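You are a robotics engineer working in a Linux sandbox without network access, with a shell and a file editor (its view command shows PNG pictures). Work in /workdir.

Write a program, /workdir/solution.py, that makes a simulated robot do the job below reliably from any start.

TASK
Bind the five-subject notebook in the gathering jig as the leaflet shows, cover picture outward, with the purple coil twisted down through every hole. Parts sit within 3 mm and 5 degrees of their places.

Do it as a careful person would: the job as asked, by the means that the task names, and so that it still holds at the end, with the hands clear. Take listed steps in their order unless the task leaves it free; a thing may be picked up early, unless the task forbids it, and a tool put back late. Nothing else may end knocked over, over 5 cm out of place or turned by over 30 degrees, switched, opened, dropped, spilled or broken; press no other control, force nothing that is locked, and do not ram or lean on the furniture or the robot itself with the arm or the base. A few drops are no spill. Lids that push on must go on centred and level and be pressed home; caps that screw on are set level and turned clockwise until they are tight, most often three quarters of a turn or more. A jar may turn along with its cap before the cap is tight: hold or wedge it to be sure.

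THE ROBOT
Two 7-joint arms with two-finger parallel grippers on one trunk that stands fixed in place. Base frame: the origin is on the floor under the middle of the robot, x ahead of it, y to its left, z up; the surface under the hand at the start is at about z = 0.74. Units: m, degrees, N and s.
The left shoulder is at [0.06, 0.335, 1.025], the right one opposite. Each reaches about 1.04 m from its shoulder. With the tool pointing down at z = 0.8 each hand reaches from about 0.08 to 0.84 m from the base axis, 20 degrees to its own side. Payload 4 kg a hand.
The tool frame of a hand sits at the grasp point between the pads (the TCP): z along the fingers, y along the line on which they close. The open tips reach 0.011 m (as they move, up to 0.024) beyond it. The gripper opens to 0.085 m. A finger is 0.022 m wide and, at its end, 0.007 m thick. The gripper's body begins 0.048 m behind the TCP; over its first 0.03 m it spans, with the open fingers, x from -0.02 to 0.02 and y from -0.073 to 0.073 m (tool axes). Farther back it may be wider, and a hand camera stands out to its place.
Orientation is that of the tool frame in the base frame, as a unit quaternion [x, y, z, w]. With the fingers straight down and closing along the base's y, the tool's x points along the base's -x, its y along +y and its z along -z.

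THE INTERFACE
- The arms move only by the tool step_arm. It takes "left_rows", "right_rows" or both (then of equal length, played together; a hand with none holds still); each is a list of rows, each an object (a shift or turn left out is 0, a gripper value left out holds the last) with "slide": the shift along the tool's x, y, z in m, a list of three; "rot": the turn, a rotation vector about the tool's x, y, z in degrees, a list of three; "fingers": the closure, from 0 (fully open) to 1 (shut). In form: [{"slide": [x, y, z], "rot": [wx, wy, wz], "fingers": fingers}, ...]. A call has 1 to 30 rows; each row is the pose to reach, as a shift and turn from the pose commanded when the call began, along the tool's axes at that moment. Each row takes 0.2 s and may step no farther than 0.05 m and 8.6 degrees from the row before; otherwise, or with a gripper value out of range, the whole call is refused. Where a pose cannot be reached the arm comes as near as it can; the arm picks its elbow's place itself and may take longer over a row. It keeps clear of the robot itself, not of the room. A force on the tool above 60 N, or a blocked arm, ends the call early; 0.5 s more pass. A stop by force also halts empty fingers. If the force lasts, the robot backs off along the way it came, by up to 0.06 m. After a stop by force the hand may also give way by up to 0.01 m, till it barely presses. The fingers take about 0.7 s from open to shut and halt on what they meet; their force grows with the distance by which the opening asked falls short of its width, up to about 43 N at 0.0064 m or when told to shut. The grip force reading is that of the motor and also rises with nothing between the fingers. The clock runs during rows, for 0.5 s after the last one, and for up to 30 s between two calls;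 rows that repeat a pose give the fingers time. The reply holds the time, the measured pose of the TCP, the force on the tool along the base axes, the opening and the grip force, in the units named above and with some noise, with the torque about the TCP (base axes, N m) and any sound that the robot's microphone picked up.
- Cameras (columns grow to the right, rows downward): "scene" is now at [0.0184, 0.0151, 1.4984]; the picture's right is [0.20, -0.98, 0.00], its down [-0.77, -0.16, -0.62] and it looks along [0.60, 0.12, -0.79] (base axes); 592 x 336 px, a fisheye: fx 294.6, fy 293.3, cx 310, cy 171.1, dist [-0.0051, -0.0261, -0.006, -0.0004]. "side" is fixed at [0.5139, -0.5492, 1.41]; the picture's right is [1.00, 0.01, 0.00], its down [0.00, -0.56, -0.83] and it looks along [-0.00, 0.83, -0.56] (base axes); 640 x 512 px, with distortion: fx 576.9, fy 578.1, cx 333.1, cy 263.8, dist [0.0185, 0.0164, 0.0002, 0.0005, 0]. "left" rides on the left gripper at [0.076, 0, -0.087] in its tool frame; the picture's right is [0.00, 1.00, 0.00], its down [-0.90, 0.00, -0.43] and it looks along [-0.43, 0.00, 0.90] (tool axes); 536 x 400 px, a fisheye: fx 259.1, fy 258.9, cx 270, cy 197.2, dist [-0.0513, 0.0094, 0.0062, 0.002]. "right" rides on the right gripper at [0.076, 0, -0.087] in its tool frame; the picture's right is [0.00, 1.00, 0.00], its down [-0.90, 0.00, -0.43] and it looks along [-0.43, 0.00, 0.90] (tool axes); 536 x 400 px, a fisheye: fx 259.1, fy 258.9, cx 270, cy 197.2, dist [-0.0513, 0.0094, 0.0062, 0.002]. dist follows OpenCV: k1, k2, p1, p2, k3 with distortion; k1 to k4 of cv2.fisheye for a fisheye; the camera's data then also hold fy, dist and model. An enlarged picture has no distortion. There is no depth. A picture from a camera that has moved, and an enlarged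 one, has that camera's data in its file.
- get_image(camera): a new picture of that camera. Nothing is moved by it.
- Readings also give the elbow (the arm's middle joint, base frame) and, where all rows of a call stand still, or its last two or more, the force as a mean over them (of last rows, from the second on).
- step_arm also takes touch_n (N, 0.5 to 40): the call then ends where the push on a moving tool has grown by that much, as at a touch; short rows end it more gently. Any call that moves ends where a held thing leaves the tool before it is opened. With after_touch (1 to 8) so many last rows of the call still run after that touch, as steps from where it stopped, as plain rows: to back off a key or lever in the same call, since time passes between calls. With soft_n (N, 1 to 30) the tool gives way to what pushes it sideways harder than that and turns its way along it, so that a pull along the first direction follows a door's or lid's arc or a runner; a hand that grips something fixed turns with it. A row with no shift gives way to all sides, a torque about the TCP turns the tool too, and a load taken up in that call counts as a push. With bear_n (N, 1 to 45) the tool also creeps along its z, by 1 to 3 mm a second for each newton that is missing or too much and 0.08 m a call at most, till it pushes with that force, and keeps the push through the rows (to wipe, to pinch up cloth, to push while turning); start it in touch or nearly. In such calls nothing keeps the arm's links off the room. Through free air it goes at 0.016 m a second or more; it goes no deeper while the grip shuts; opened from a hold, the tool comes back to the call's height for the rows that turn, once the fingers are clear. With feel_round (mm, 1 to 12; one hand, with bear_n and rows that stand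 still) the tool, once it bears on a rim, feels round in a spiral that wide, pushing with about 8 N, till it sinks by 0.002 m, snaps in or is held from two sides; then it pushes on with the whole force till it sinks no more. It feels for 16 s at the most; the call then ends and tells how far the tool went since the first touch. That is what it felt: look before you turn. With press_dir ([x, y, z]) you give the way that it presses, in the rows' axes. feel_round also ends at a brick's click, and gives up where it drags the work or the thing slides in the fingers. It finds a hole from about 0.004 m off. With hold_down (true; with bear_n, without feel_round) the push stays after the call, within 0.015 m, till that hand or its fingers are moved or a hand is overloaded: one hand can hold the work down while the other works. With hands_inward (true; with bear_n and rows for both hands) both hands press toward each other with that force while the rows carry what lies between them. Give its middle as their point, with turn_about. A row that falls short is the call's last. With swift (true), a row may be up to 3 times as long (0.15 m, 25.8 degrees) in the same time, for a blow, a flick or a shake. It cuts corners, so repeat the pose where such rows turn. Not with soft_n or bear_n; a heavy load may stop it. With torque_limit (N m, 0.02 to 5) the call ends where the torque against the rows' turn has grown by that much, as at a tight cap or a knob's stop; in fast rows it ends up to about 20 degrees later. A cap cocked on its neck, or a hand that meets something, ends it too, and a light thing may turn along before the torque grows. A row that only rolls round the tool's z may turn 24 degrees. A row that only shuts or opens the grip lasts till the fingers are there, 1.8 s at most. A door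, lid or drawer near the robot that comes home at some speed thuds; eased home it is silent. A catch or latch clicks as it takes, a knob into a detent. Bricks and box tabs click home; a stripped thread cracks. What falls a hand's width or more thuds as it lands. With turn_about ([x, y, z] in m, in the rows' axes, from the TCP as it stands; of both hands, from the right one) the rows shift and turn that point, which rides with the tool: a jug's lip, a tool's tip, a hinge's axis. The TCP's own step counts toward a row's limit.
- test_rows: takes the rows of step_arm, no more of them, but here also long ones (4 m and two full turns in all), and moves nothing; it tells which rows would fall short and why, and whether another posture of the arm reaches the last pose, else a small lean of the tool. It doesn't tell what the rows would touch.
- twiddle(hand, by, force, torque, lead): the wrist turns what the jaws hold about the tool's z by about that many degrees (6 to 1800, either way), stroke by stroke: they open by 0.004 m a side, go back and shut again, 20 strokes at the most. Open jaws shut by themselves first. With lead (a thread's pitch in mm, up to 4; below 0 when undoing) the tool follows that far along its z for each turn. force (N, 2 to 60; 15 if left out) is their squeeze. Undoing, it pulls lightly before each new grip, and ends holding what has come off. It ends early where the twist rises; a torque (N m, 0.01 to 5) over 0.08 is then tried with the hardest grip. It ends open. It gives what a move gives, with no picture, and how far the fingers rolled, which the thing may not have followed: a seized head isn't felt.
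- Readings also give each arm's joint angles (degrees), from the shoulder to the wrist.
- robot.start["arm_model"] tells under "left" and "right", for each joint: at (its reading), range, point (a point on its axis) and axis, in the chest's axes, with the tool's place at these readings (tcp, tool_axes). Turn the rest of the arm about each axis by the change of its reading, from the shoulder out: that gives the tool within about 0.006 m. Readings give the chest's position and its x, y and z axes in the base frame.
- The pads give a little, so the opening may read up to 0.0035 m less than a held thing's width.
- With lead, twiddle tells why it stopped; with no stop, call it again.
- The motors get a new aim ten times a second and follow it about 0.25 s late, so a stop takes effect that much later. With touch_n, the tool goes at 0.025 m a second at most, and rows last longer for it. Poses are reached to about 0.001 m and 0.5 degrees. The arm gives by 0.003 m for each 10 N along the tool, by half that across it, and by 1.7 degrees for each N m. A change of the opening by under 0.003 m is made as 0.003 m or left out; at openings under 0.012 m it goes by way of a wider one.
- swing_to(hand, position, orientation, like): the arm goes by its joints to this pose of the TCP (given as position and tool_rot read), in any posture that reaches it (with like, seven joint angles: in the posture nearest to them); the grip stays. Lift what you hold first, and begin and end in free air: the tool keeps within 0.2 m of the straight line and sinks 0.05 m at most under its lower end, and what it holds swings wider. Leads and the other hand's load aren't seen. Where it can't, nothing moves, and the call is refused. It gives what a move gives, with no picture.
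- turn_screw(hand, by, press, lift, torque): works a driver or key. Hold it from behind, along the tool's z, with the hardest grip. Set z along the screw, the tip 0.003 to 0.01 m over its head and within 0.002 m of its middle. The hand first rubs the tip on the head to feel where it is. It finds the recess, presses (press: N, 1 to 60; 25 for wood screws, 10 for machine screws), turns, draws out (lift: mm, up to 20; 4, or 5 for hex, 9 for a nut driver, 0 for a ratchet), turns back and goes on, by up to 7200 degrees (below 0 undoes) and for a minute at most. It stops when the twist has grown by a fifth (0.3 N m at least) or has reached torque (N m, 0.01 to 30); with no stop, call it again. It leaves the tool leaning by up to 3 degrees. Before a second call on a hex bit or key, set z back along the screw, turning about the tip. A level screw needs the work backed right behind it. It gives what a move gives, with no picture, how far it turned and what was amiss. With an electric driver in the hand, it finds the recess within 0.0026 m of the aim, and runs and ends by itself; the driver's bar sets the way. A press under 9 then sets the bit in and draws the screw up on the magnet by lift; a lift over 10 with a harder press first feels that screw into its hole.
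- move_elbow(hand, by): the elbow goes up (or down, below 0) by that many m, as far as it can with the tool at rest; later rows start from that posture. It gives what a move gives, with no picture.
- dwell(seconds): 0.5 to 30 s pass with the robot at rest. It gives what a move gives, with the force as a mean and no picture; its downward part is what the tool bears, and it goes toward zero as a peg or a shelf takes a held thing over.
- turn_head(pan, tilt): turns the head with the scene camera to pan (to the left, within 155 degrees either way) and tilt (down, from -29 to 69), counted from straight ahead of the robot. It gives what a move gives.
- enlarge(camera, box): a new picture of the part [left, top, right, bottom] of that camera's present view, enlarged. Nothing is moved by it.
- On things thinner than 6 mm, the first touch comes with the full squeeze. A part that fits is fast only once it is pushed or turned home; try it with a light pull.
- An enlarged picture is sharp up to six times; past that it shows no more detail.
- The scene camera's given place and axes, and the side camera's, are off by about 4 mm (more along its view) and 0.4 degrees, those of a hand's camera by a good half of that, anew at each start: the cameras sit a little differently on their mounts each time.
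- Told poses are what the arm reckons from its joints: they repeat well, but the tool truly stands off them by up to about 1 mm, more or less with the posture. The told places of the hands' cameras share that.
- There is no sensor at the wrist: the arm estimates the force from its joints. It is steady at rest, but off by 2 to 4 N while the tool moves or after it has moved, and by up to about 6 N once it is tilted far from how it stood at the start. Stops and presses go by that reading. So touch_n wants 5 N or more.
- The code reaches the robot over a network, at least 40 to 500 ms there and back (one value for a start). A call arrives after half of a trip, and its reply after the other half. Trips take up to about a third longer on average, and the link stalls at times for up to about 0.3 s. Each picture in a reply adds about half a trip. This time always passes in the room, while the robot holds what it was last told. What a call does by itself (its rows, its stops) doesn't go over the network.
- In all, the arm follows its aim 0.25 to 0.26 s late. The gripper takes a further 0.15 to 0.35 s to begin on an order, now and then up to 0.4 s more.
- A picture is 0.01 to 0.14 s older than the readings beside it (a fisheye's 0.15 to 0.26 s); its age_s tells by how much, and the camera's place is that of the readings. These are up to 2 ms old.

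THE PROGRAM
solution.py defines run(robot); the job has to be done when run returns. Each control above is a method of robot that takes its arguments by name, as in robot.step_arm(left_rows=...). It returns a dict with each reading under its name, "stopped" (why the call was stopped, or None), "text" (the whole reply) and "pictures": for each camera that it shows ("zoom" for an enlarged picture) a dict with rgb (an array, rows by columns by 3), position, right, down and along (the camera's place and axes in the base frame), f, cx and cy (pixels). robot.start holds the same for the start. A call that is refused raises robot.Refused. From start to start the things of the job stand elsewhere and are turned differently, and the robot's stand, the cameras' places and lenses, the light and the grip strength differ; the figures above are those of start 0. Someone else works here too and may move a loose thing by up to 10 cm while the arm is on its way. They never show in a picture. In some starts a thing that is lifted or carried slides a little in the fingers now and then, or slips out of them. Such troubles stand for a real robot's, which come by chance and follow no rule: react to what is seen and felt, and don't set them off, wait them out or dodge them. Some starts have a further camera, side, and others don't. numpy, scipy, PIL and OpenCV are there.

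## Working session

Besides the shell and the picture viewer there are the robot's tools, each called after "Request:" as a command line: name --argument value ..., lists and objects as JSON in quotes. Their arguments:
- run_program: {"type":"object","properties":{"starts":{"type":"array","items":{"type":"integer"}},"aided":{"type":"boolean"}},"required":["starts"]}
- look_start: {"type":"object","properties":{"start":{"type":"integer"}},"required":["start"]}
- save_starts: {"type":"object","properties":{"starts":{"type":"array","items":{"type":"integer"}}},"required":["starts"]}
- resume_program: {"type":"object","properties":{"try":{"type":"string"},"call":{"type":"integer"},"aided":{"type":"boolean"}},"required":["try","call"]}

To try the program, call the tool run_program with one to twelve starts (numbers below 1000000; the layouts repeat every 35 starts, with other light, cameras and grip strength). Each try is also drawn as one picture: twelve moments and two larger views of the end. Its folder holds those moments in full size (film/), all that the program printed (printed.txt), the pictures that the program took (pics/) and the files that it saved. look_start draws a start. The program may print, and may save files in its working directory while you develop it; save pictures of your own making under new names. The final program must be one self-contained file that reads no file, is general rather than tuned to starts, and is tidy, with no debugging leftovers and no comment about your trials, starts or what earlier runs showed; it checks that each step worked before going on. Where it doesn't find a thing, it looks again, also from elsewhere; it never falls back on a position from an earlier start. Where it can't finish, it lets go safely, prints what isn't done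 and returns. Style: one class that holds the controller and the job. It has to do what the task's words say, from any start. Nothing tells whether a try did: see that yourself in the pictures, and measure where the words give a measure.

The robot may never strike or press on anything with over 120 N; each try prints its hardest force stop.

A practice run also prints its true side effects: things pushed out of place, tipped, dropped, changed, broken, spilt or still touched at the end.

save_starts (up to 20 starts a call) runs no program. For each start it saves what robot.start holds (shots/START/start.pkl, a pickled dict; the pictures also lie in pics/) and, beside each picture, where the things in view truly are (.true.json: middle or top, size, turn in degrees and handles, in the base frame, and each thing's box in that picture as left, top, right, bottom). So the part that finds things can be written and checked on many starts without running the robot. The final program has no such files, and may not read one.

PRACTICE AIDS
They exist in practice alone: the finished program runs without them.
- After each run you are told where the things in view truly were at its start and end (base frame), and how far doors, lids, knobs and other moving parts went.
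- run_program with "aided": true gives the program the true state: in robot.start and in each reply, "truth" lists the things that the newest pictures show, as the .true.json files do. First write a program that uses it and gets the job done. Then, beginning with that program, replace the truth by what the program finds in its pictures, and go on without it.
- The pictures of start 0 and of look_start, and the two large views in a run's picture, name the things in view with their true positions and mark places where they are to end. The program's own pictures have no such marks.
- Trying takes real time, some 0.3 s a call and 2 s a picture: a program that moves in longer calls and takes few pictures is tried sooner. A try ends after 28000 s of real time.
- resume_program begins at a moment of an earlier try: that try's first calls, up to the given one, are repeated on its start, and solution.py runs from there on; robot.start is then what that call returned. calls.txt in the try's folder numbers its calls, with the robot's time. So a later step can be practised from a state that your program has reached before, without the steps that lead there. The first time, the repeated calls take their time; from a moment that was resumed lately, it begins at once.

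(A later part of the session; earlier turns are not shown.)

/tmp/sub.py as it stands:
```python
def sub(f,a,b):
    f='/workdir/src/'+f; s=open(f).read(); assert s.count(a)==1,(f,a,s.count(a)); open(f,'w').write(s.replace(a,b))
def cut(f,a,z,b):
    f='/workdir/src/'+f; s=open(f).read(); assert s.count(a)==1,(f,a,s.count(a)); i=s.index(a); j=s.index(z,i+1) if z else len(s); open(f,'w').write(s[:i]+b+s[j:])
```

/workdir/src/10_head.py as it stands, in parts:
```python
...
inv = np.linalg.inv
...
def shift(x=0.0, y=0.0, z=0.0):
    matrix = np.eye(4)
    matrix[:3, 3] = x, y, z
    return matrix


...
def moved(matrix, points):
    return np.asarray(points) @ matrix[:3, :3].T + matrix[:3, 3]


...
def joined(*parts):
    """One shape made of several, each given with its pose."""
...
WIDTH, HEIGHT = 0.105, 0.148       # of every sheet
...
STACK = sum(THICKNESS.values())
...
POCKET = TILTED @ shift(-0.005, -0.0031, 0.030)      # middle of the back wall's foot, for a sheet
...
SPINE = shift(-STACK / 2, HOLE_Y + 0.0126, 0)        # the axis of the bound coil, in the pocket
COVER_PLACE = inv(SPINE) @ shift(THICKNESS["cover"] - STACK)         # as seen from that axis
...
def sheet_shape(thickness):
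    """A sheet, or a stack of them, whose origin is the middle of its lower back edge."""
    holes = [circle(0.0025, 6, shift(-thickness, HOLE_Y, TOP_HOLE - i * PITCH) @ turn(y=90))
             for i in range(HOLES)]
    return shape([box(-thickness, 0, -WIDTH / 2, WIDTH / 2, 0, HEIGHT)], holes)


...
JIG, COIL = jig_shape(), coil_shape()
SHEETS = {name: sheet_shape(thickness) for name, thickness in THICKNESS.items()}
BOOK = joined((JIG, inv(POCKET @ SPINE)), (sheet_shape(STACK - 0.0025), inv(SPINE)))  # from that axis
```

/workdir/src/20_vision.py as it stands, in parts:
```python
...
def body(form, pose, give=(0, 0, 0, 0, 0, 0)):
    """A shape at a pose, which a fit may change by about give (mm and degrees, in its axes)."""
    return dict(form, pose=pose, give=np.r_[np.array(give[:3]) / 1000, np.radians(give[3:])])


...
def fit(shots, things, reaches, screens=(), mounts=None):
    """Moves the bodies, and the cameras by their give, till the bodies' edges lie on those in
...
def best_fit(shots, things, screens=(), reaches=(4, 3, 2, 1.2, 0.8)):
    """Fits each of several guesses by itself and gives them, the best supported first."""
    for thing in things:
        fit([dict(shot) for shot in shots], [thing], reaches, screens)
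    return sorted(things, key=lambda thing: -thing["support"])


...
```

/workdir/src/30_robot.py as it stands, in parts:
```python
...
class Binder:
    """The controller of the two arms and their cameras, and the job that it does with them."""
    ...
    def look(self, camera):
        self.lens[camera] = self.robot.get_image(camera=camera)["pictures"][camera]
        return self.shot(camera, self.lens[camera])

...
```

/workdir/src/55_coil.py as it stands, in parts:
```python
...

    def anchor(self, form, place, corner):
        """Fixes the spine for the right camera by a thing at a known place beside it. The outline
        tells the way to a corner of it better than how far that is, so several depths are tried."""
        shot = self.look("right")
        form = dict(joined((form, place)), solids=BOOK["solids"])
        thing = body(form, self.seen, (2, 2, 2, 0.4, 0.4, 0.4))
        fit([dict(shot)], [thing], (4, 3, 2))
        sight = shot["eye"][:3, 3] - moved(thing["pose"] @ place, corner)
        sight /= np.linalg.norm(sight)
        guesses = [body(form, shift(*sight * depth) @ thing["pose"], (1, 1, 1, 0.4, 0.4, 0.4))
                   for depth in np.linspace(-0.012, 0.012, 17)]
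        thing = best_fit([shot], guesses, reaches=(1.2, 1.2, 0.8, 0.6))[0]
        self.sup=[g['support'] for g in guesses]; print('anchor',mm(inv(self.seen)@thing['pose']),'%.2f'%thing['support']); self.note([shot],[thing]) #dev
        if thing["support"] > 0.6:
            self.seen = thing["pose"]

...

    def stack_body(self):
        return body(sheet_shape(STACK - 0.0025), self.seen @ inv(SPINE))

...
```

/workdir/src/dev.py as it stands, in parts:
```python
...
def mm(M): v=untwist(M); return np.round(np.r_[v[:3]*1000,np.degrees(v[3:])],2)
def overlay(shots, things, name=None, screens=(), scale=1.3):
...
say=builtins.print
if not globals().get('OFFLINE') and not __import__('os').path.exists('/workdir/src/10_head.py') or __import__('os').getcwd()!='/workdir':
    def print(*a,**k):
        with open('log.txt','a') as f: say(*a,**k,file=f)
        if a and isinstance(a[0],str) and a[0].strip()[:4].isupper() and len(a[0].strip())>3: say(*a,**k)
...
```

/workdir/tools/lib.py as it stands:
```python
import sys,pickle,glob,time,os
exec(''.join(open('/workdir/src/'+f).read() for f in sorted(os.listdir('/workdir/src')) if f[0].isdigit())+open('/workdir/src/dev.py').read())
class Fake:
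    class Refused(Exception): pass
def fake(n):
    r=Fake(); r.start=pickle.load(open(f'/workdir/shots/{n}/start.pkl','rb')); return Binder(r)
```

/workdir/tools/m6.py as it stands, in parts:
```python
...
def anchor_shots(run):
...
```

```bash
cd /workdir && cat > /tmp/t.py <<'EOF'
exec(open('/workdir/tools/m6.py').read().split("if __name__")[0])
ims=[]
for run in ('035_start72','035_start75'):
    st,shots=anchor_shots(run); seen0=st['jigs']['right']@POCKET@SPINE
    for k in (1,2):
        s=shots[k]; print(run,k,(inv(seen0)@s['eye'])[:3,3], s['age_s'] if 'age_s' in s else '')
        ims.append(overlay([s],[body(BOOK,seen0)],scale=1.4))
cv2.imwrite('/workdir/v/a.png',np.vstack([np.hstack(ims[:2]),np.hstack(ims[2:])]))
EOF
python3 /tmp/t.py; tail -n +548 runs/035_start72/calls.txt | head -12
```

```text
035_start72 1 [-0.0879 -0.1271  0.1161] 0.185
035_start72 2 [-0.0586 -0.0843  0.1118] 0.167
035_start75 1 [-0.0877 -0.1253  0.117 ] 0.226
035_start75 2 [-0.0603 -0.0832  0.1099] 0.246
548 1058.1 s step_arm
549 1059.3 s step_arm
550 1059.4 s enlarge
551 1062.7 s step_arm
552 1062.8 s enlarge
553 1062.9 s get_image
554 1065.9 s step_arm
555 1066.0 s enlarge
556 1069.3 s step_arm
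557 1069.4 s enlarge
558 1072.5 s step_arm
559 1072.5 s enlarge
```

View /workdir/v/a.png

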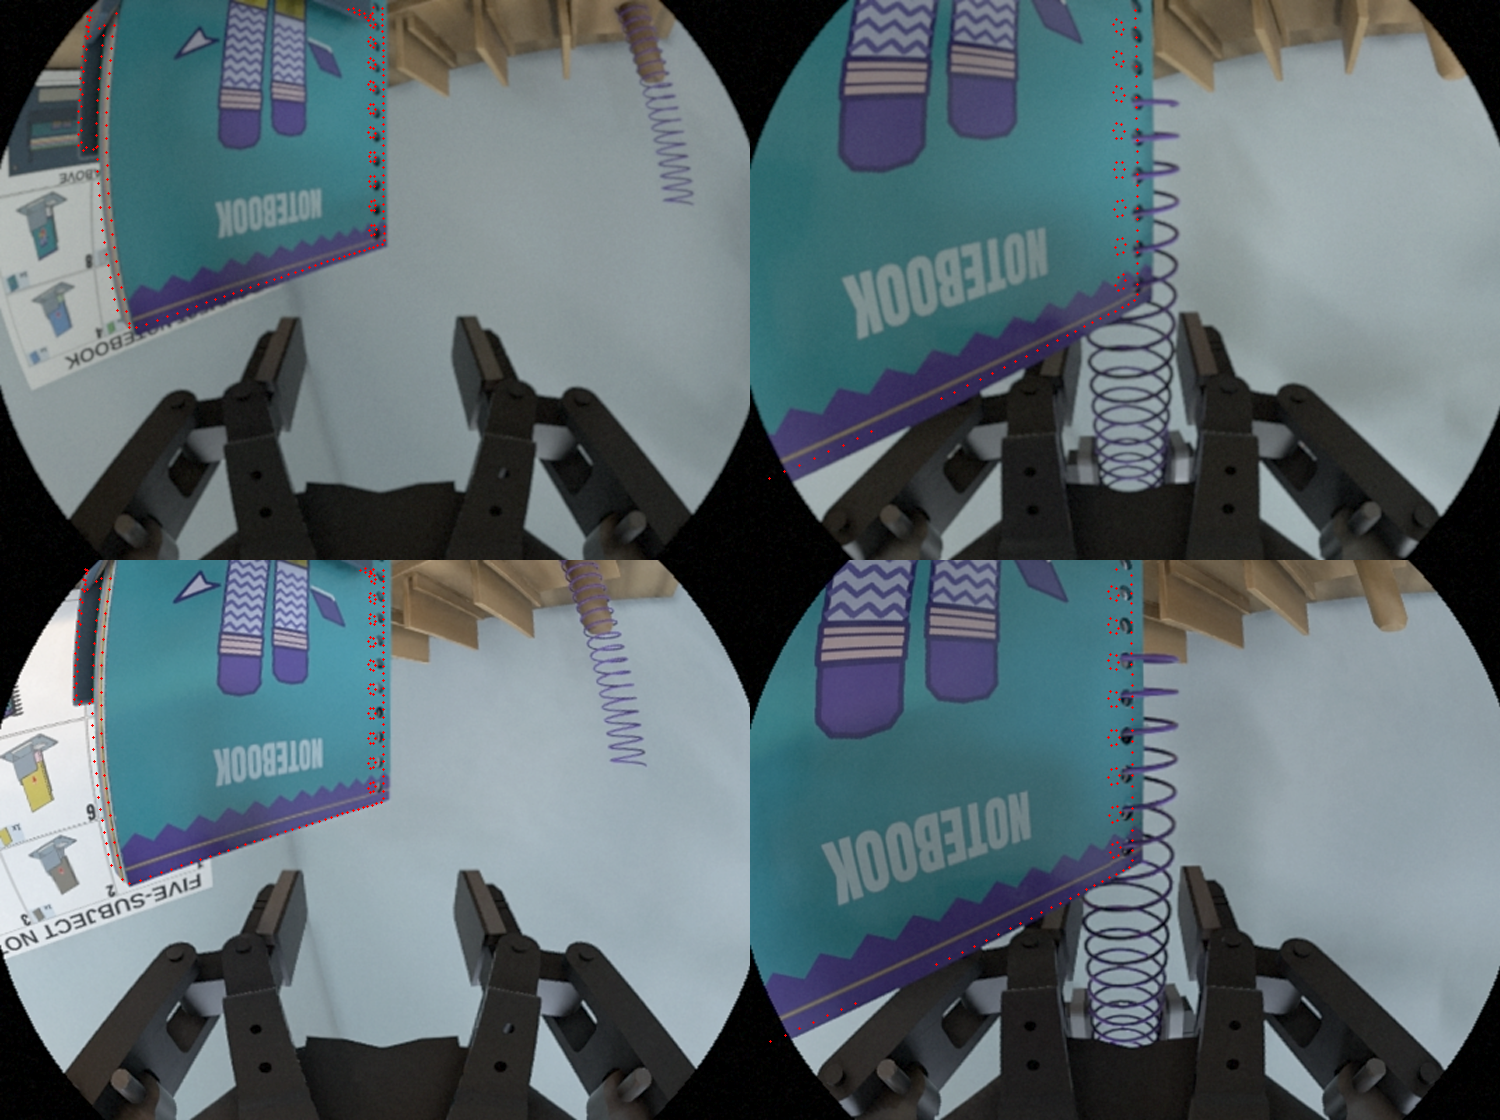

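```bash
cd /workdir && d=runs/035_start72; ls $d/pics/*.png | wc -l; grep -c -E "get_image|enlarge" $d/calls.txt; ls $d/pics/*.png | tail -5;  grep -E "get_image|enlarge" $d/calls.txt | tail -5; cat $d/pics/554_right.json | tr -d '\n ' | cut -c1-500; ls $d/pics/*.png | sed -n '1,14p' | xargs -n1 basename | tr '\n' ' '; grep -E "get_image|enlarge" $d/calls.txt | head -10 | tr '\n' ' '
```

```text
222
218
runs/035_start72/pics/655_zoom.png
runs/035_start72/pics/657_zoom.png
runs/035_start72/pics/662_zoom.png
runs/035_start72/pics/664_zoom.png
runs/035_start72/pics/665_scene.png
614 1162.2 s enlarge
616 1165.3 s enlarge
621 1176.4 s enlarge
623 1179.8 s enlarge
624 1179.9 s get_image
{"position":[0.5625,0.0702,0.853],"right":[-0.6912,0.7122,0.1228],"down":[0.0144,-0.1563,0.9877],"along":[0.7226,0.6843,0.0978],"f":259.1,"cx":270.0,"cy":197.2,"fy":258.9,"dist":[-0.0513,0.0094,0.0062,0.002],"model":"fisheye","age_s":0.158}
000_left.png 000_right.png 000_scene.png 000_side.png 010_scene.png 011_zoom.png 012_zoom.png 013_zoom.png 014_zoom.png 018_zoom.png 022_zoom.png 026_zoom.png 030_zoom.png 036_zoom.png 6 28.6 s get_image 7 28.6 s enlarge 8 29.0 s enlarge 9 30.2 s enlarge 10 31.5 s enlarge 13 45.6 s enlarge 16 55.8 s enlarge 19 61.8 s enlarge 22 68.3 s enlarge 26 84.2 s enlarge 
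```

```bash
cd /workdir && python3 - <<'EOF'
s=open('tools/m6.py').read()
a=s.index("    calls={"); b=s.index("    L=open")
s=s[:a]+"""    T=[float(l.split()[1]) for l in open(d+'calls.txt') if 'get_image' in l or 'enlarge' in l]
    P=sorted((f for f in os.listdir(d+'pics') if f.endswith('.png') and f[:3]!='000'),key=lambda f:int(f.split('_')[0])); assert len(T)==len(P),(len(T),len(P))
    calls={int(f.split('_')[0]):t for f,t in zip(P,T)}
"""+s[b:]
open('tools/m6.py','w').write(s)
EOF
(python3 tools/m6.py 034 > /tmp/o1 &  python3 tools/m6.py 035 > /tmp/o2; wait); cat /tmp/o1 /tmp/o2
```

```text
435 [-2.   0.4  0. ] 0.80/0.56 | [-1.6  1.   0.1] 0.65/0.47 | [-0.7  0.6 -0.3] 0.77/0.45 | [-0.   0.5  0.5] 0.91/0.61
436 [ 1.  -1.2 -1.8] 0.83/0.57 | [ 1.6 -0.  -1.6] 0.63/0.46 | [ 1.8 -0.9 -1.6] 0.82/0.47 | [ 2.1 -1.6 -1. ] 0.94/0.61
437 [-1.2 -0.7 -1.9] 0.83/0.59 | [-0.7  0.6 -2.2] 0.64/0.46 | [-1.7 -0.3 -2.1] 0.86/0.50 | [-1.3 -0.3 -1.5] 0.93/0.67
438 [1.8 0.5 1. ] 0.81/0.55 | [1.7 0.5 1.5] 0.64/0.45 | [2.5 0.1 0.8] 0.81/0.48 | [ 2.2 -0.1  1. ] 0.91/0.61
446 [-0.8  1.2  0.7] 0.81/0.53 | [-1.   1.7  1.2] 0.65/0.46 | [-0.7  0.2  0.6] 0.76/0.46 | [0.1 0.7 1.7] 0.89/0.59
447 [ 1.4 -1.9 -2.4] 0.84/0.56 | [ 1.2 -1.  -2.7] 0.64/0.48 | [ 0.9 -2.1 -2.6] 0.87/0.53 | [ 1.5 -2.4 -2. ] 0.94/0.62
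449 [2.1 1.4 1.8] 0.82/0.56 | [2.  1.9 1. ] 0.65/0.49
451 [-1.9  1.3 -0.6] 0.79/0.58 | [-1.4  2.  -0.4] 0.66/0.49
453 [-1.   0.8  0.4] 0.82/0.59 | [-0.1  1.2  0.9] 0.67/0.48
454 [ 1.2 -0.4 -0.1] 0.75/0.55 | [1.7 0.2 0.3] 0.65/0.48 | [ 1.2 -1.3 -0.5] 0.82/0.52 | [ 1.9 -1.2  0.1] 0.88/0.61
549 [0.7 1.8 1.7] 0.74/0.56 | [1.  2.5 2. ] 0.64/0.46 | [-3.9 -0.4  1.7] 0.73/0.49 | [1.7 0.3 2.1] 0.95/0.58
550 [ 1.  -1.8 -1. ] 0.79/0.57 | [ 1.2 -0.9 -1. ] 0.69/0.48
551 [-1.4  0.4 -0.2] 0.81/0.57 | [-0.8  1.1 -0.2] 0.66/0.46
553 [-0.5  0.1  0.7] 0.82/0.59 | [-0.1  1.   0.5] 0.67/0.49 | [-1.2  1.   0.4] 0.79/0.50 | [-0.6  1.7  0.7] 0.91/0.64
571 [ 2.2 -0.8  0.9] 0.81/0.55 | [2.2 0.2 0.9] 0.65/0.45
572 [1.1 0.1 1.5] 0.80/0.56 | [1.6 1.5 1.7] 0.65/0.46 | [1.1 0.4 1. ] 0.73/0.47
575 [-0.4  0.2 -0.6] 0.79/0.56 | [-0.3  1.1 -0.7] 0.66/0.46 | [ 0.6 -0.1 -1.1] 0.82/0.50
577 [1.9 0.3 1.6] 0.79/0.55 | [2.2 1.1 1.9] 0.66/0.46 | [ 1.4 -0.9  1.2] 0.85/0.54 | [ 1.9 -1.2  1.9] 0.93/0.63
578 [-2.2 -0.4 -2.7] 0.79/0.56 | [-1.8  1.1 -2.6] 0.65/0.45 | [-0.9 -1.  -2.3] 0.82/0.50 | [-0.4 -1.1 -2.2] 0.96/0.62
579 [ 0.2 -1.  -1.8] 0.83/0.55 | [ 0.6  0.2 -1.8] 0.66/0.48
582 [ 1.  -1.4 -0.9] 0.79/0.55 | [ 1.5 -0.8 -0.3] 0.71/0.47
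587 [ 0.3  0.4 -1.7] 0.83/0.55 | [ 0.5  1.5 -1.3] 0.65/0.46
```

```bash
cd /workdir && python3 - <<'EOF'
exec(open('/tmp/sub.py').read())
sub('10_head.py','''BOOK = joined((JIG, inv(POCKET @ SPINE)), (sheet_shape(STACK - 0.0025), inv(SPINE)))  # from that axis
''','''BOOK = joined((JIG, inv(POCKET @ SPINE)), (sheet_shape(STACK - 0.0025), inv(SPINE)),
              (SHEETS["cover"], COVER_PLACE))        # the filled jig, as seen from the coil's axis
''')
EOF
(python3 tools/m6.py 034 > /tmp/o1 &  python3 tools/m6.py 035 > /tmp/o2; wait); cat /tmp/o1 /tmp/o2
```

```text
435 [-1.9  0.2 -0.5] 0.90/0.72 | [-1.3  1.5  0.1] 0.95/0.71 | [-1.1  0.1 -0.1] 0.79/0.46 | [0.  0.4 0.5] 0.92/0.62
436 [ 1.1 -1.3 -2. ] 0.94/0.68 | [ 1.5 -0.1 -1.7] 0.95/0.69 | [ 1.7 -0.9 -1.6] 0.83/0.49 | [ 2.1 -1.6 -1. ] 0.94/0.62
437 [-1.3 -1.  -2.5] 0.91/0.70 | [-0.8  0.4 -2.4] 0.94/0.67 | [-1.7 -0.3 -2.2] 0.86/0.51 | [-1.3 -0.3 -1.5] 0.95/0.67
438 [2.  0.5 0.9] 0.95/0.71 | [1.8 0.4 1.4] 0.98/0.69 | [ 2.2 -0.3  0.9] 0.81/0.48 | [ 2.2 -0.2  1. ] 0.91/0.60
446 [-0.5  1.2  0.5] 0.93/0.65 | [-0.8  2.1  1.2] 0.95/0.68 | [-0.7  0.2  0.7] 0.77/0.46 | [0.1 0.7 1.7] 0.89/0.58
447 [ 1.5 -1.8 -2.6] 0.93/0.69 | [ 1.  -1.5 -2.9] 0.96/0.72 | [ 0.8 -2.2 -2.6] 0.88/0.54 | [ 1.5 -2.4 -2. ] 0.94/0.62
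449 [2.1 1.3 1.5] 0.95/0.71 | [2.1 1.9 0.7] 0.98/0.71
451 [-1.8  1.3 -0.9] 0.90/0.73 | [-1.   2.6 -0.4] 0.97/0.72
453 [-1.1  0.4 -0.2] 0.89/0.71 | [0.  1.4 0.9] 0.97/0.72
454 [ 1.6 -0.4 -0.3] 0.94/0.68 | [1.7 0.1 0. ] 0.97/0.69 | [ 1.3 -1.3 -0.6] 0.82/0.52 | [ 1.9 -1.2  0.1] 0.87/0.60
549 [0.6 1.4 1. ] 0.85/0.73 | [1.1 2.7 2.1] 0.95/0.68 | [-3.8 -0.4  1.6] 0.72/0.48 | [1.8 0.3 2.1] 0.95/0.59
550 [ 1.4 -1.7 -1.2] 0.93/0.69 | [ 1.2 -1.  -1.1] 0.98/0.69
551 [-1.4  0.2 -0.5] 0.92/0.68 | [-0.4  1.7 -0.1] 0.97/0.70
553 [-0.4 -0.   0.3] 0.89/0.70 | [0.2 1.3 0.5] 0.99/0.70 | [-1.2  1.   0.5] 0.80/0.50 | [-0.3  1.9  0.6] 0.92/0.63
571 [ 2.6 -0.7  1. ] 0.94/0.69 | [2.5 0.5 1. ] 0.96/0.69
572 [1.3 0.1 1.5] 0.91/0.69 | [1.3 1.1 1.5] 0.96/0.65 | [1.  0.3 1. ] 0.72/0.46
575 [-0.4  0.  -0.7] 0.95/0.70 | [-0.2  1.1 -1. ] 0.96/0.69 | [ 0.6 -0.2 -1.2] 0.81/0.51
577 [1.8 0.2 1.3] 0.92/0.69 | [2.1 0.9 1.7] 0.97/0.69 | [ 1.4 -0.9  1.2] 0.86/0.54 | [ 1.9 -1.2  1.9] 0.94/0.63
578 [-2.2 -0.6 -3.2] 0.88/0.68 | [-1.8  1.1 -2.6] 0.96/0.70 | [-0.9 -1.  -2.3] 0.82/0.49 | [-0.1 -1.  -2.2] 0.96/0.61
579 [ 0.3 -0.9 -1.9] 0.95/0.70 | [ 0.7  0.3 -1.8] 0.95/0.72
582 [ 1.2 -1.4 -0.8] 0.95/0.67 | [ 1.3 -1.1 -0.4] 0.98/0.64
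587 [ 0.2  0.2 -2. ] 0.88/0.70 | [ 0.6  1.8 -1.2] 0.98/0.69
```

```bash
cd /workdir && for r in 034_start37 034_start47 035_start75 034_start38; do echo "== $r"; n=$(grep -n '^anchor' runs/$r/log.txt | sed -n 3p | cut -d: -f1); sed -n "$((n-4)),$((n+24))p" runs/$r/log.txt | grep -v '^   \[n' | sed 's/ F \[.*\] w/ w/; s/p([^)]*) p([^)]*) p([^)]*) p([^)]*) //' | cut -c1-150; done
```

```text
== 034_start37
regrip 0.2481 15.0 [-0.8, 56.4, -23.0, 29.8, 4.0, 97.8, 56.5]
 -2403 az -130 coil [-0.1  0.8  1.2  0.2  0. ] 0.91 cover [-0.6  2.4  0.2] 0.94 lag 0 w 0.0293 t 866.4
 -2463 az -190 coil [ 0.3 -0.   1.  -0.2 -0.2] 0.88 cover [0.  1.9 0.2] 0.94 lag 0 w 0.0293 t 869.5
 -2523 az -250 coil [-0.2  0.2  1.6 -0.1  0. ] 0.93 cover [-0.4  2.8  0.2] 0.96 lag 0 w 0.0293 t 872.6
anchor [-0.94 -1.2   0.17 -0.27  0.24  0.08] 0.84
regrip 0.2449 15.0 [-0.7, 56.8, -23.4, 29.6, 4.6, 98.1, 56.1]
 -2523 az -130 coil [-1.3  2.7 -0.7 -1.4  2. ] 0.92 cover [-0.5  3.   0.4] 0.95 lag 0 w 0.03 t 888.7
 -2583 az -190 coil [ 1.9 -1.   0.8  0.5 -1. ] 0.97 cover [-2.3  4.1  0.1] 0.76 lag 0 w 0.03 t 891.8
 -2643 az -250 coil [ 0.7 -0.6  1.1  2.2  0.1] 0.90 cover [-1.9  4.7  0.3] 0.71 lag 0 w 0.0296 t 895.4
BACK -2643 0 0.0046
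   T b(-1.2 0.1 0.5|0 81) p(-15.4 2.1 0.0|-1 82) f(-16.4 5.1 -0.1|-1 82) s(-6.2 54.1 85.9|-51 81)
 -2583 az -190 coil [-1.6  1.4 -0.5  0.4  1.8] 0.95 cover [-0.1  0.8  0.1] 0.98 lag 0 w 0.0293 t 898.6
 -2643 az -250 coil [-0.6  0.7  1.  -0.1 -0.1] 0.96 cover [-1.1  2.   0.4] 0.95 lag 0 w 0.0293 t 901.7
regrip 0.2416 15.0 [-7.4, 54.2, -27.6, 38.4, 1.0, 91.4, 58.2]
 -2643 az -130 coil [-1.3  1.1 -0.6 -0.8  1.1] 0.98 cover [-1.   2.1  0.3] 0.98 lag 0 w 0.0293 t 912.3
 -2660 az -190 coil [0.5 0.2 1.2 0.4 0.1] 0.85 cover [-0.3  1.8  0.3] 0.92 lag 43 w 0.0293 t 915.4
BACK -2660 43 0.0015
   T b(-1.1 1.1 -0.5|0 80) p(-13.2 0.1 -0.6|0 80) f(-15.4 1.1 0.0|0 79) s(-7.9 57.1 84.6|251 93)
 -2600 az -130 coil [-2.1  0.5 -0.4  0.3 -0.1] 0.98 cover [-0.2  0.9  0.3] 0.98 lag 0 w 0.0296 t 918.6
 -2656 az -190 coil [0.1 0.1 0.6 0.2 0.2] 0.94 cover [-0.3  1.2  0.4] 0.97 lag 3 w 0.0296 t 921.7
 -2702 az -250 coil [-0.9  0.5  0.2  0.7  0.4] 0.92 cover [-1.2  1.4  0.4] 0.92 lag 14 w 0.0296 t 924.8
regrip 0.2401 15.0 [-2.3, 56.9, -24.9, 31.3, 3.8, 96.7, 56.4]
 -2702 az -130 coil [-1.3  1.2 -0.7 -0.6  1.2] 0.97 cover [-1.   1.8  0.2] 0.95 lag 0 w 0.0296 t 935.9
 -2762 az -190 coil [ 2.3 -0.5  0.2 -0.2 -0.7] 0.95 cover [-1.1  4.1 -0.2] 0.50 lag 0 w 0.0293 t 939.0
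 -2771 az -250 coil [ 2.2 -0.6  0.4  0.  -0.8] 0.94 cover [-1.5  4.8 -0.2] 0.65 lag 50 w 0.0304 t 942.0
BACK -2771 50 0.0045
   T b(-1.1 0.1 -0.5|0 80) p(-12.2 1.1 -0.4|0 80) f(-16.4 5.1 -0.1|0 82) s(-6.3 57.1 80.9|146 97)
 -2693 az -190 coil [-5.2  0.4  1.   0.1  1.1] 0.94 cover [-0.3  1.   0.3] 0.98 lag 18 w 0.0296 t 945.2
== 034_start47
regrip 0.248 15.0 [-0.7, 56.2, -22.2, 30.0, 3.3, 97.6, 56.7]
 -2407 az -130 coil [ 1.2 -0.4  0.2 -0.3 -0.1] 0.94 cover [-0.6  2.4 -0.1] 0.97 lag 0 w 0.0295 t 1009.5
 -2467 az -190 coil [ 0.3  0.5  1.8 -0.1 -0. ] 0.93 cover [-0.7  2.   0. ] 0.97 lag 0 w 0.0295 t 1013.1
 -2527 az -250 coil [-1.3 -0.1  1.2 -0.2  0.1] 0.91 cover [-0.7  1.6 -0. ] 0.95 lag 0 w 0.0295 t 1016.7
anchor [-0.64 -1.38  0.08 -0.16  0.3   0.15] 0.77
regrip 0.2448 15.0 [-1.0, 55.2, -21.6, 32.4, 2.5, 95.9, 56.9]
 -2527 az -130 coil [-1.2  1.6 -0.7 -1.5  2.2] 0.95 cover [-0.5  0.7  0.3] 0.95 lag 0 w 0.0293 t 1034.4
 -2587 az -190 coil [ 3.4 -1.6  1.   0.3 -0.3] 0.88 cover [-1.5  4.   0.5] 0.90 lag 0 w 0.0293 t 1038.0
STOPPED sweep stopped in row 10 (left hand): the held thing left the tool; the commanded pose is now the measured one
 -2647 az -250 coil [ 2.  -1.4  2.1  2.3  0.6] 0.76 cover [-1.8  2.2  0.7] 0.70 lag 0 w 0.0271 t 1041.5
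regrip 0.2415 15.0 [-3.8, 51.5, -23.1, 40.5, 2.0, 89.0, 49.5]
 -2647 az -130 coil [ 2.1  2.   0.1 -0.6  0.2] 0.98 cover [-0.6  4.6  0.3] 0.89 lag 0 w 0.0293 t 1053.4
 -2674 az -190 coil [ 1.4 -0.3  1.9  0.2 -0.5] 0.95 cover [-1.2  3.8  0.6] 0.98 lag 32 w 0.0293 t 1057.0
BACK -2674 32 0.0035
   T b(-1.1 1.1 -0.5|0 80) p(-12.2 1.1 -0.4|0 80) f(-15.4 4.1 0.0|1 80) s(-6.0 58.1 85.0|249 93)
 -2614 az -130 coil [-1.8  1.3  1.2  0.1 -0.3] 0.98 cover [-0.5  0.9  0.4] 0.95 lag 0 w 0.0293 t 1060.9
 -2649 az -190 coil [-1.   0.3  0.7  0.4  0.4] 0.96 cover [-0.3  1.   0.6] 0.95 lag 25 w 0.0293 t 1064.5
BACK -2649 25 0.0009
   T b(-1.1 2.1 -0.5|0 80) p(-13.2 1.1 -0.6|0 80) f(-15.2 1.1 -0.9|0 80) s(-7.8 58.1 83.6|249 94)
 -2589 az -130 coil [-1.4  1.   0.7  0.3 -0.3] 0.96 cover [-0.2  0.9  0.5] 0.97 lag 0 w 0.0293 t 1068.4
 -2649 az -190 coil [0.2 0.5 0.4 0.4 0. ] 0.93 cover [-0.2  0.4  0.6] 0.93 lag 0 w 0.0293 t 1071.9
 -2702 az -250 coil [-1.5  0.5 -0.  -0.2 -0.2] 0.98 cover [-0.4  1.4  0.5] 0.94 lag 7 w 0.0293 t 1075.5
regrip 0.2401 15.0 [-2.0, 55.3, -21.7, 34.0, 1.7, 95.0, 57.2]
 -2702 az -130 coil [-1.2  1.1 -0.4 -0.6  1.6] 1.00 cover [-0.2  1.5  0.5] 0.95 lag 0 w 0.0295 t 1087.1
 -2762 az -190 coil [-0.4 -0.4  0.8  0.3  0.2] 1.00 cover [-0.5  0.6  0.6] 0.95 lag 0 w 0.0295 t 1090.6
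 -2822 az -250 coil [ 0.8  0.6  0.  -0.2 -0.1] 0.98 cover [-0.5  1.9  0.5] 0.91 lag 0 w 0.0295 t 1094.1
regrip 0.2368 15.0 [-3.3, 55.5, -23.9, 34.7, 1.9, 93.8, 57.5]
 -2822 az -130 coil [ 0.4  0.7 -0.2 -0.8  0.7] 0.95 cover [-0.4  1.8  0.5] 0.93 lag 0 w 0.0295 t 1105.8
== 035_start75
regrip 0.2464 15.0 [-12.1, 46.1, -19.3, 51.1, -1.0, 89.3, 66.3]
 -2467 az -130 coil [ 0.5 -1.   0.9  0.2  0.2] 0.91 cover [0.4 0.9 0.4] 0.97 lag 0 w 0.0296 t 929.3
 -2527 az -190 coil [-0.9  0.4  0.8  0.2  0.4] 0.90 cover [0.4 0.9 0.3] 0.94 lag 0 w 0.0296 t 933.0
 -2587 az -250 coil [ 0.2 -0.2  1.1 -0.  -0. ] 0.89 cover [0.4 1.2 0.2] 0.95 lag 0 w 0.0296 t 936.7
anchor [ 4.94  1.7  -0.74 -0.37  0.46 -0.25] 0.94
regrip 0.2431 15.0 [-12.3, 46.3, -19.5, 51.3, -1.1, 88.9, 66.3]
 -2587 az -130 coil [-4.6 -0.1  0.6 -0.5  0.9] 0.84 cover [-0.7  3.3  0.2] 0.65 lag 0 w 0.0296 t 955.0
 -2647 az -190 coil [-0.4 -2.8  1.2  1.3 -0.4] 0.95 cover [-1.7  4.6  0.7] 0.48 lag 0 w 0.0296 t 959.2
 -2678 az -250 coil [-0.4 -0.3  0.8 -1.1 -1.3] 0.67 cover [-1.2  4.5 -0.2] 0.18 lag 28 w 0.03 t 962.8
BACK -2678 28 0.0040
   T b(-1.1 0.1 -0.5|-1 80) p(-12.2 2.1 -0.4|-1 80) f(-16.5 6.1 0.9|-1 81) s(-4.6 61.1 83.2|252 95)
 -2618 az -190 coil [-6.1 -0.1  0.2 -1.2 -1.2] 1.00 cover [-1.4  2.5  0.1] 0.60 lag 0 w 0.0296 t 967.0
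 -2674 az -250 coil [-0.4  0.4  0.8 -0.6 -0.8] 0.71 cover [-0.8  4.3 -0.3] 0.23 lag 3 w 0.0285 t 970.6
regrip 0.2408 15.0 [-8.9, 48.9, -18.4, 46.1, 1.0, 92.4, 64.5]
 -2660 az -130 coil [-2.3 -0.4  0.8  0.1 -0.1] 0.94 cover [-1.8  4.1 -0.4] 0.61 lag 14 w 0.0293 t 982.4
 -2677 az -190 coil [ 0.2 -1.3  1.2  0.6 -0.1] 0.90 cover [-2.5  5.2  0.8] 0.66 lag 43 w 0.0296 t 986.1
BACK -2677 43 0.0054
   T b(-2.1 2.1 -0.7|-2 80) p(-13.2 4.1 -0.6|-2 80) f(-15.4 6.1 0.0|-2 80) s(-1.9 59.1 84.7|-76 87)
 -2617 az -130 coil [-6.   0.6  0.  -1.2 -0.2] 1.00 cover [-1.5  4.  -0.2] 0.62 lag 0 w 0.0296 t 990.3
 -2673 az -190 coil [ 0.5 -2.   1.2  0.6  0.2] 0.80 cover [-1.9  4.4  0.7] 0.49 lag 3 w 0.0296 t 994.0
 -2665 az -250 coil [-1.8 -2.   1.2  2.1  0.5] 0.77 cover [-1.8  5.2  0.5] 0.37 lag 68 w 0.0296 t 997.7
BACK -2665 68 0.0049
   T b(-1.1 0.1 -0.5|-1 80) p(-13.2 2.1 -0.6|-1 80) f(-15.4 4.1 0.0|-1 81) s(-2.9 56.1 84.5|-54 82)
 -2605 az -190 coil [-6.8  0.1  0.  -0.7  0.5] 0.83 cover [-1.1  2.6 -0.1] 0.60 lag 0 w 0.0296 t 1001.8
 -2661 az -250 coil [-0.9 -1.2  1.2  2.   0.8] 0.82 cover [-2.4  3.1  0.8] 0.61 lag 3 w 0.0293 t 1005.5
regrip 0.2411 15.0 [-13.5, 46.9, -20.8, 51.9, -1.8, 87.0, 66.6]
 -2654 az -130 coil [-3.9 -0.1  0.4 -0.8  1.3] 0.93 cover [-1.3  2.7 -0.2] 0.63 lag 7 w 0.0293 t 1017.4
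 -2674 az -190 coil [ 0.6 -2.2  0.9  0.2  0.4] 0.84 cover [-2.3  3.4  0.7] 0.57 lag 39 w 0.0293 t 1021.0
== 034_start38
regrip 0.248 15.0 [-10.2, 46.6, -25.2, 51.2, 2.5, 88.2, 60.1]
 -2407 az -130 coil [ 0.9  0.5  0.8 -0.  -0.2] 0.94 cover [-1.   3.4 -0.4] 0.89 lag 0 w 0.0295 t 845.2
 -2467 az -190 coil [-0.1  0.3  1.1 -0.4  0.1] 0.90 cover [-1.2  3.2 -0.4] 0.91 lag 0 w 0.0295 t 848.5
 -2527 az -250 coil [ 0.5 -0.3  1.3 -0.2 -0.4] 0.96 cover [-1.6  3.3 -0.5] 0.87 lag 0 w 0.0295 t 851.8
anchor [ 0.2  -0.86 -0.44  0.13 -0.03  0.44] 0.72
regrip 0.2448 15.0 [-10.5, 46.2, -26.0, 52.8, 3.2, 86.5, 59.6]
 -2527 az -130 coil [ 0.9  1.7 -0.8 -1.7  1.5] 0.98 cover [0.3 2.2 0.2] 0.97 lag 0 w 0.0291 t 868.2
 -2587 az -190 coil [ 3.4 -0.7  0.9  0.4 -0.9] 0.97 cover [0.2 2.7 0.4] 0.95 lag 0 w 0.0291 t 871.5
 -2647 az -250 coil [ 0.1  1.2  0.4  1.  -0.2] 0.98 cover [0.1 2.4 0.6] 0.95 lag 0 w 0.0291 t 874.7
regrip 0.2415 15.0 [-11.2, 45.7, -25.3, 53.9, 1.7, 85.8, 60.8]
 -2647 az -130 coil [ 1.4  1.9 -0.4 -1.   0.6] 0.94 cover [-0.2  2.   0.2] 0.85 lag 0 w 0.0295 t 885.9
 -2707 az -190 coil [ 0.8  0.2  0.2  0.6 -0.3] 0.96 cover [0.4 1.6 0.3] 0.98 lag 0 w 0.0295 t 889.2
 -2767 az -250 coil [ 0.7  0.4  1.7  0.7 -0.2] 0.96 cover [0.2 1.  0.2] 0.96 lag 0 w 0.0295 t 892.4
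regrip 0.2383 15.0 [-10.7, 46.3, -25.5, 53.2, 2.6, 86.3, 60.1]
 -2767 az -130 coil [ 0.3  1.4 -0.6 -1.1  1.4] 0.97 cover [0.4 1.4 0.3] 0.96 lag 0 w 0.0295 t 903.4
 -2827 az -190 coil [-0.4  0.3  1.5  0.3 -0.1] 0.95 cover [0.2 0.8 0.3] 0.94 lag 0 w 0.0295 t 906.6
 -2887 az -250 coil [-0.3  0.3  0.9  0.3  0.3] 0.98 cover [0.3 0.9 0.2] 0.97 lag 0 w 0.0295 t 909.9
regrip 0.2351 15.0 [-11.5, 46.4, -25.2, 54.3, 0.9, 85.3, 61.3]
 -2887 az -130 coil [ 0.2  1.3 -0.7 -1.3  1.6] 0.97 cover [0.2 0.7 0.3] 0.96 lag 0 w 0.0291 t 920.8
 -2947 az -190 coil [ 1.1  0.4  1.6 -0.2 -0.6] 0.96 cover [0.4 1.  0.3] 0.96 lag 0 w 0.0291 t 924.1
 -3007 az -250 coil [-0.6  0.5  1.3  0.8  0.2] 0.95 cover [0.3 1.  0.2] 0.94 lag 0 w 0.0291 t 927.3
   T b(-1.1 0.1 -0.5|0 80) p(-12.2 0.1 -0.4|0 80) f(-14.2 1.1 -0.8|0 80) s(-8.2 57.1 74.4|237 95)
saved p3000 927.3
regrip 0.2319 15.0 [-11.6, 46.1, -25.7, 55.4, 1.6, 84.3, 60.7]
 -3007 az -130 coil [-0.1  0.9 -0.6 -0.3  0.5] 0.97 cover [0.6 1.5 0.3] 0.99 lag 0 w 0.0295 t 938.3
 -3067 az -190 coil [-0.5  0.2  1.4  0.2  0.1] 0.99 cover [0.2 1.  0.3] 0.93 lag 0 w 0.0295 t 941.6
 -3127 az -250 coil [ 0.2  0.3  1.2  0.2 -0.1] 0.97 cover [0.3 1.1 0.3] 0.98 lag 0 w 0.0295 t 944.9
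regrip 0.2286 15.0 [-10.3, 46.6, -24.4, 54.5, 1.6, 85.0, 60.7]
```

```bash
cd /workdir && cat > /tmp/t.py <<'EOF'
exec(open('/workdir/tools/m6.py').read().split("if __name__")[0])
ims=[]
for run in ('035_start49','035_start72'):
    st,shots=anchor_shots(run); seen0=st['jigs']['right']@POCKET@SPINE
    b=Binder.__new__(Binder); b.seen=seen0; b.note=lambda *a:0
    for k in (0,1,2):
        b.look=lambda c:shots[k]; (b.anchor_on_cover if k<2 else b.anchor_on_jig)()
        if k: ims.append(overlay([shots[k]],[body(BOOK,b.seen)],scale=1.4)); print(np.round(b.sup,2))
cv2.imwrite('/workdir/v/a.png',np.vstack([np.hstack(ims[:2]),np.hstack(ims[2:])]))
EOF
python3 /tmp/t.py
```

```text
anchor [0.23 1.82 1.01 0.26 0.22 0.09] 0.85
anchor [ 0.75  1.61  1.06  0.16 -0.16 -0.08] 0.95
[0.66 0.68 0.68 0.71 0.72 0.86 0.95 0.95 0.91 0.92 0.68 0.63 0.66 0.62 0.68 0.7  0.67]
anchor [-4.32 -4.4  -0.41 -0.78 -0.33  0.24] 0.72
[0.29 0.24 0.27 0.31 0.32 0.38 0.55 0.55 0.52 0.6  0.7  0.71 0.72 0.5  0.48 0.35 0.36]
anchor [ 0.8   0.5   1.51  0.21  0.3  -0.1 ] 0.91
anchor [-0.09  0.45  0.03 -0.28  0.06 -0.23] 0.96
[0.63 0.62 0.64 0.64 0.65 0.69 0.92 0.93 0.96 0.96 0.76 0.69 0.69 0.65 0.63 0.64 0.65]
anchor [-0.41 -1.13 -0.58 -0.23  0.06  0.28] 0.72
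[0.27 0.29 0.38 0.44 0.47 0.47 0.46 0.6  0.72 0.72 0.71 0.52 0.52 0.39 0.4  0.34 0.39]
```

View /workdir/v/a.png

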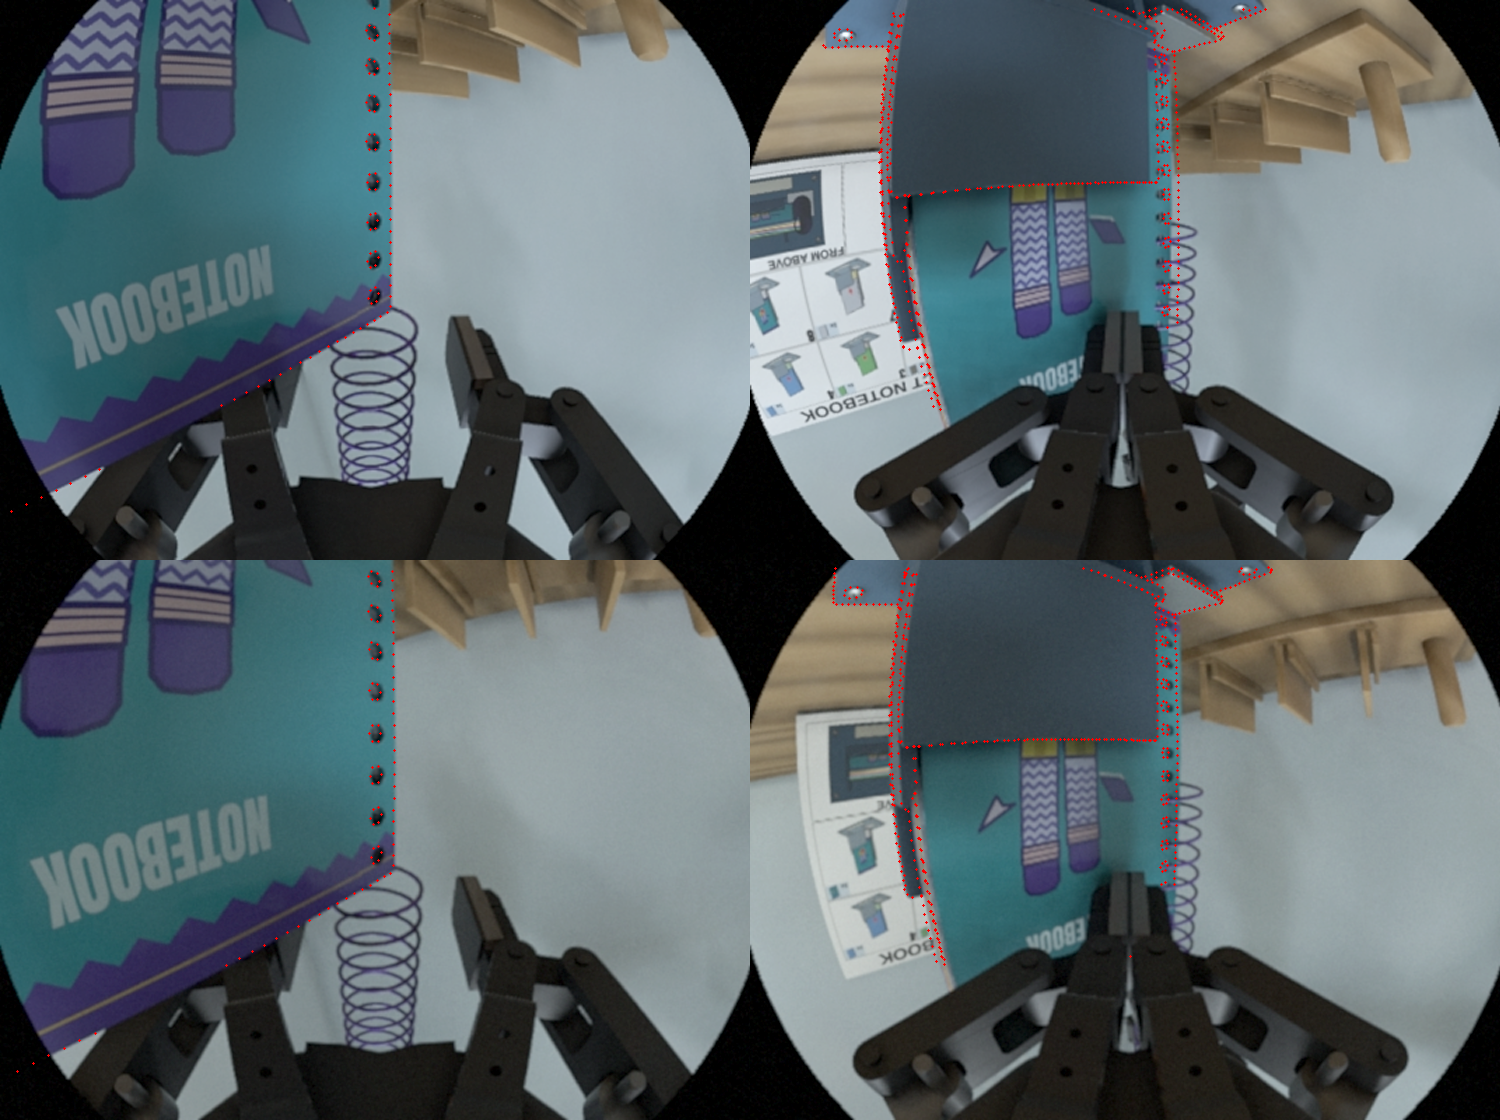

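```bash
cd /workdir && python3 - <<'EOF'
exec(open('/tmp/sub.py').read())
cut('55_coil.py','    def anchor(self, form, place, corner):','    def stack_body(self):','''    def anchor(self, shot, form, poses):
        """Fixes the spine for the right camera by the best of some guesses at a thing beside it."""
        guesses = [body(form, pose, (1, 1, 1, 0.4, 0.4, 0.4)) for pose in poses]
        thing = best_fit([shot], guesses, reaches=(1.2, 1.2, 0.8, 0.6))[0]
        self.sup=[g['support'] for g in guesses]; print('anchor',mm(inv(self.seen)@thing['pose']),'%.2f'%thing['support']); self.note([shot],[thing]) #dev
        if thing["support"] > 0.6:
            self.seen = thing["pose"]
        return thing["support"]

    def anchor_on_cover(self):
        """The cover's outline tells the way to its top corner better than how far that is, so
        several depths are tried till the holes match as well."""
        form = dict(joined((SHEETS["cover"], COVER_PLACE @ shift(y=0.0004))), solids=BOOK["solids"])
        for _ in range(3):
            shot, outline = self.look("right"), body(form, self.seen, (2, 2, 2, 0.4, 0.4, 0.4))
            fit([dict(shot)], [outline], (4, 3, 2))
            sight = shot["eye"][:3, 3] - moved(outline["pose"] @ COVER_PLACE, (0, WIDTH / 2, HEIGHT))
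            sight /= np.linalg.norm(sight)
            if self.anchor(shot, form, [shift(*sight * depth) @ outline["pose"]
                                        for depth in np.linspace(-0.012, 0.012, 17)]) > 0.8:
                return

    def anchor_on_jig(self):
        """The same from a new place of the camera, once the coil may have dragged the cover."""
        form = dict(joined((JIG, inv(POCKET @ SPINE))), solids=BOOK["solids"])
        steps = (-0.0015, 0, 0.0015)
        self.anchor(self.look("right"), form,
                    [self.seen @ shift(x, y) for x in steps for y in steps])

''')
EOF
(python3 tools/m6.py 034 > /tmp/o1 &  python3 tools/m6.py 035 > /tmp/o2; wait); cat /tmp/o1 /tmp/o2 | grep '|.*|'
```

```text
435 [-1.9  0.2 -0.5] 0.90/0.71 | [-1.3  1.5  0.1] 0.95/0.71 | [-1.   0.4 -0.1] 0.78/0.66 | [0.  0.6 0.4] 0.90/0.86
436 [ 1.1 -1.3 -2. ] 0.94/0.68 | [ 1.5 -0.1 -1.7] 0.95/0.69 | [ 1.5 -1.  -1.6] 0.82/0.74 | [ 1.9 -1.5 -1.1] 0.93/0.86
437 [-1.2 -0.9 -2.4] 0.91/0.71 | [-0.6  0.7 -2.2] 0.96/0.69 | [-1.6 -0.2 -2.2] 0.86/0.76 | [-1.4 -0.2 -1.6] 0.94/0.78
438 [2.  0.5 0.9] 0.94/0.70 | [1.8 0.4 1.4] 0.98/0.67 | [2.2 0.1 0.9] 0.81/0.81 | [ 2.2 -0.1  0.9] 0.91/0.81
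446 [-0.5  1.2  0.5] 0.93/0.66 | [-1.   1.7  1.1] 0.95/0.68 | [-0.8  0.4  0.6] 0.77/0.65 | [0.1 0.8 1.6] 0.89/0.83
447 [ 1.5 -1.8 -2.6] 0.93/0.70 | [ 1.8 -0.3 -2.5] 0.96/0.72 | [ 1.1 -1.9 -2.5] 0.86/0.62 | [ 1.5 -2.4 -2. ] 0.94/0.87
454 [ 1.6 -0.4 -0.3] 0.92/0.66 | [ 1.6 -0.2 -0. ] 0.97/0.70 | [ 1.5 -1.2 -0.5] 0.81/0.73 | [ 2.1 -1.3  0. ] 0.87/0.81
549 [0.6 1.4 1. ] 0.86/0.73 | [1.1 2.7 2.1] 0.95/0.68 | [1.9 0.7 1.5] 0.75/0.53 | [2.2 0.3 2. ] 0.95/0.87
553 [-0.4 -0.   0.3] 0.89/0.71 | [0.2 1.3 0.5] 0.99/0.71 | [-1.2  0.9  0.5] 0.80/0.70 | [-0.8  1.6  0.7] 0.93/0.91
572 [1.3 0.1 1.5] 0.91/0.70 | [1.3 1.1 1.6] 0.96/0.65 | [1.1 0.3 1.1] 0.73/0.67
575 [-0.4  0.  -0.7] 0.95/0.70 | [-0.2  1.1 -1. ] 0.96/0.69 | [ 0.5 -0.1 -1.1] 0.82/0.62
577 [1.8 0.2 1.3] 0.92/0.69 | [2.1 0.9 1.7] 0.97/0.69 | [ 1.6 -0.6  1.2] 0.84/0.58 | [ 1.8 -1.   1.6] 0.93/0.84
578 [-2.2 -0.6 -3.2] 0.88/0.68 | [-1.8  1.1 -2.6] 0.96/0.70 | [-0.7 -1.  -2.2] 0.82/0.56 | [-0.4 -1.1 -2.1] 0.97/0.87
```

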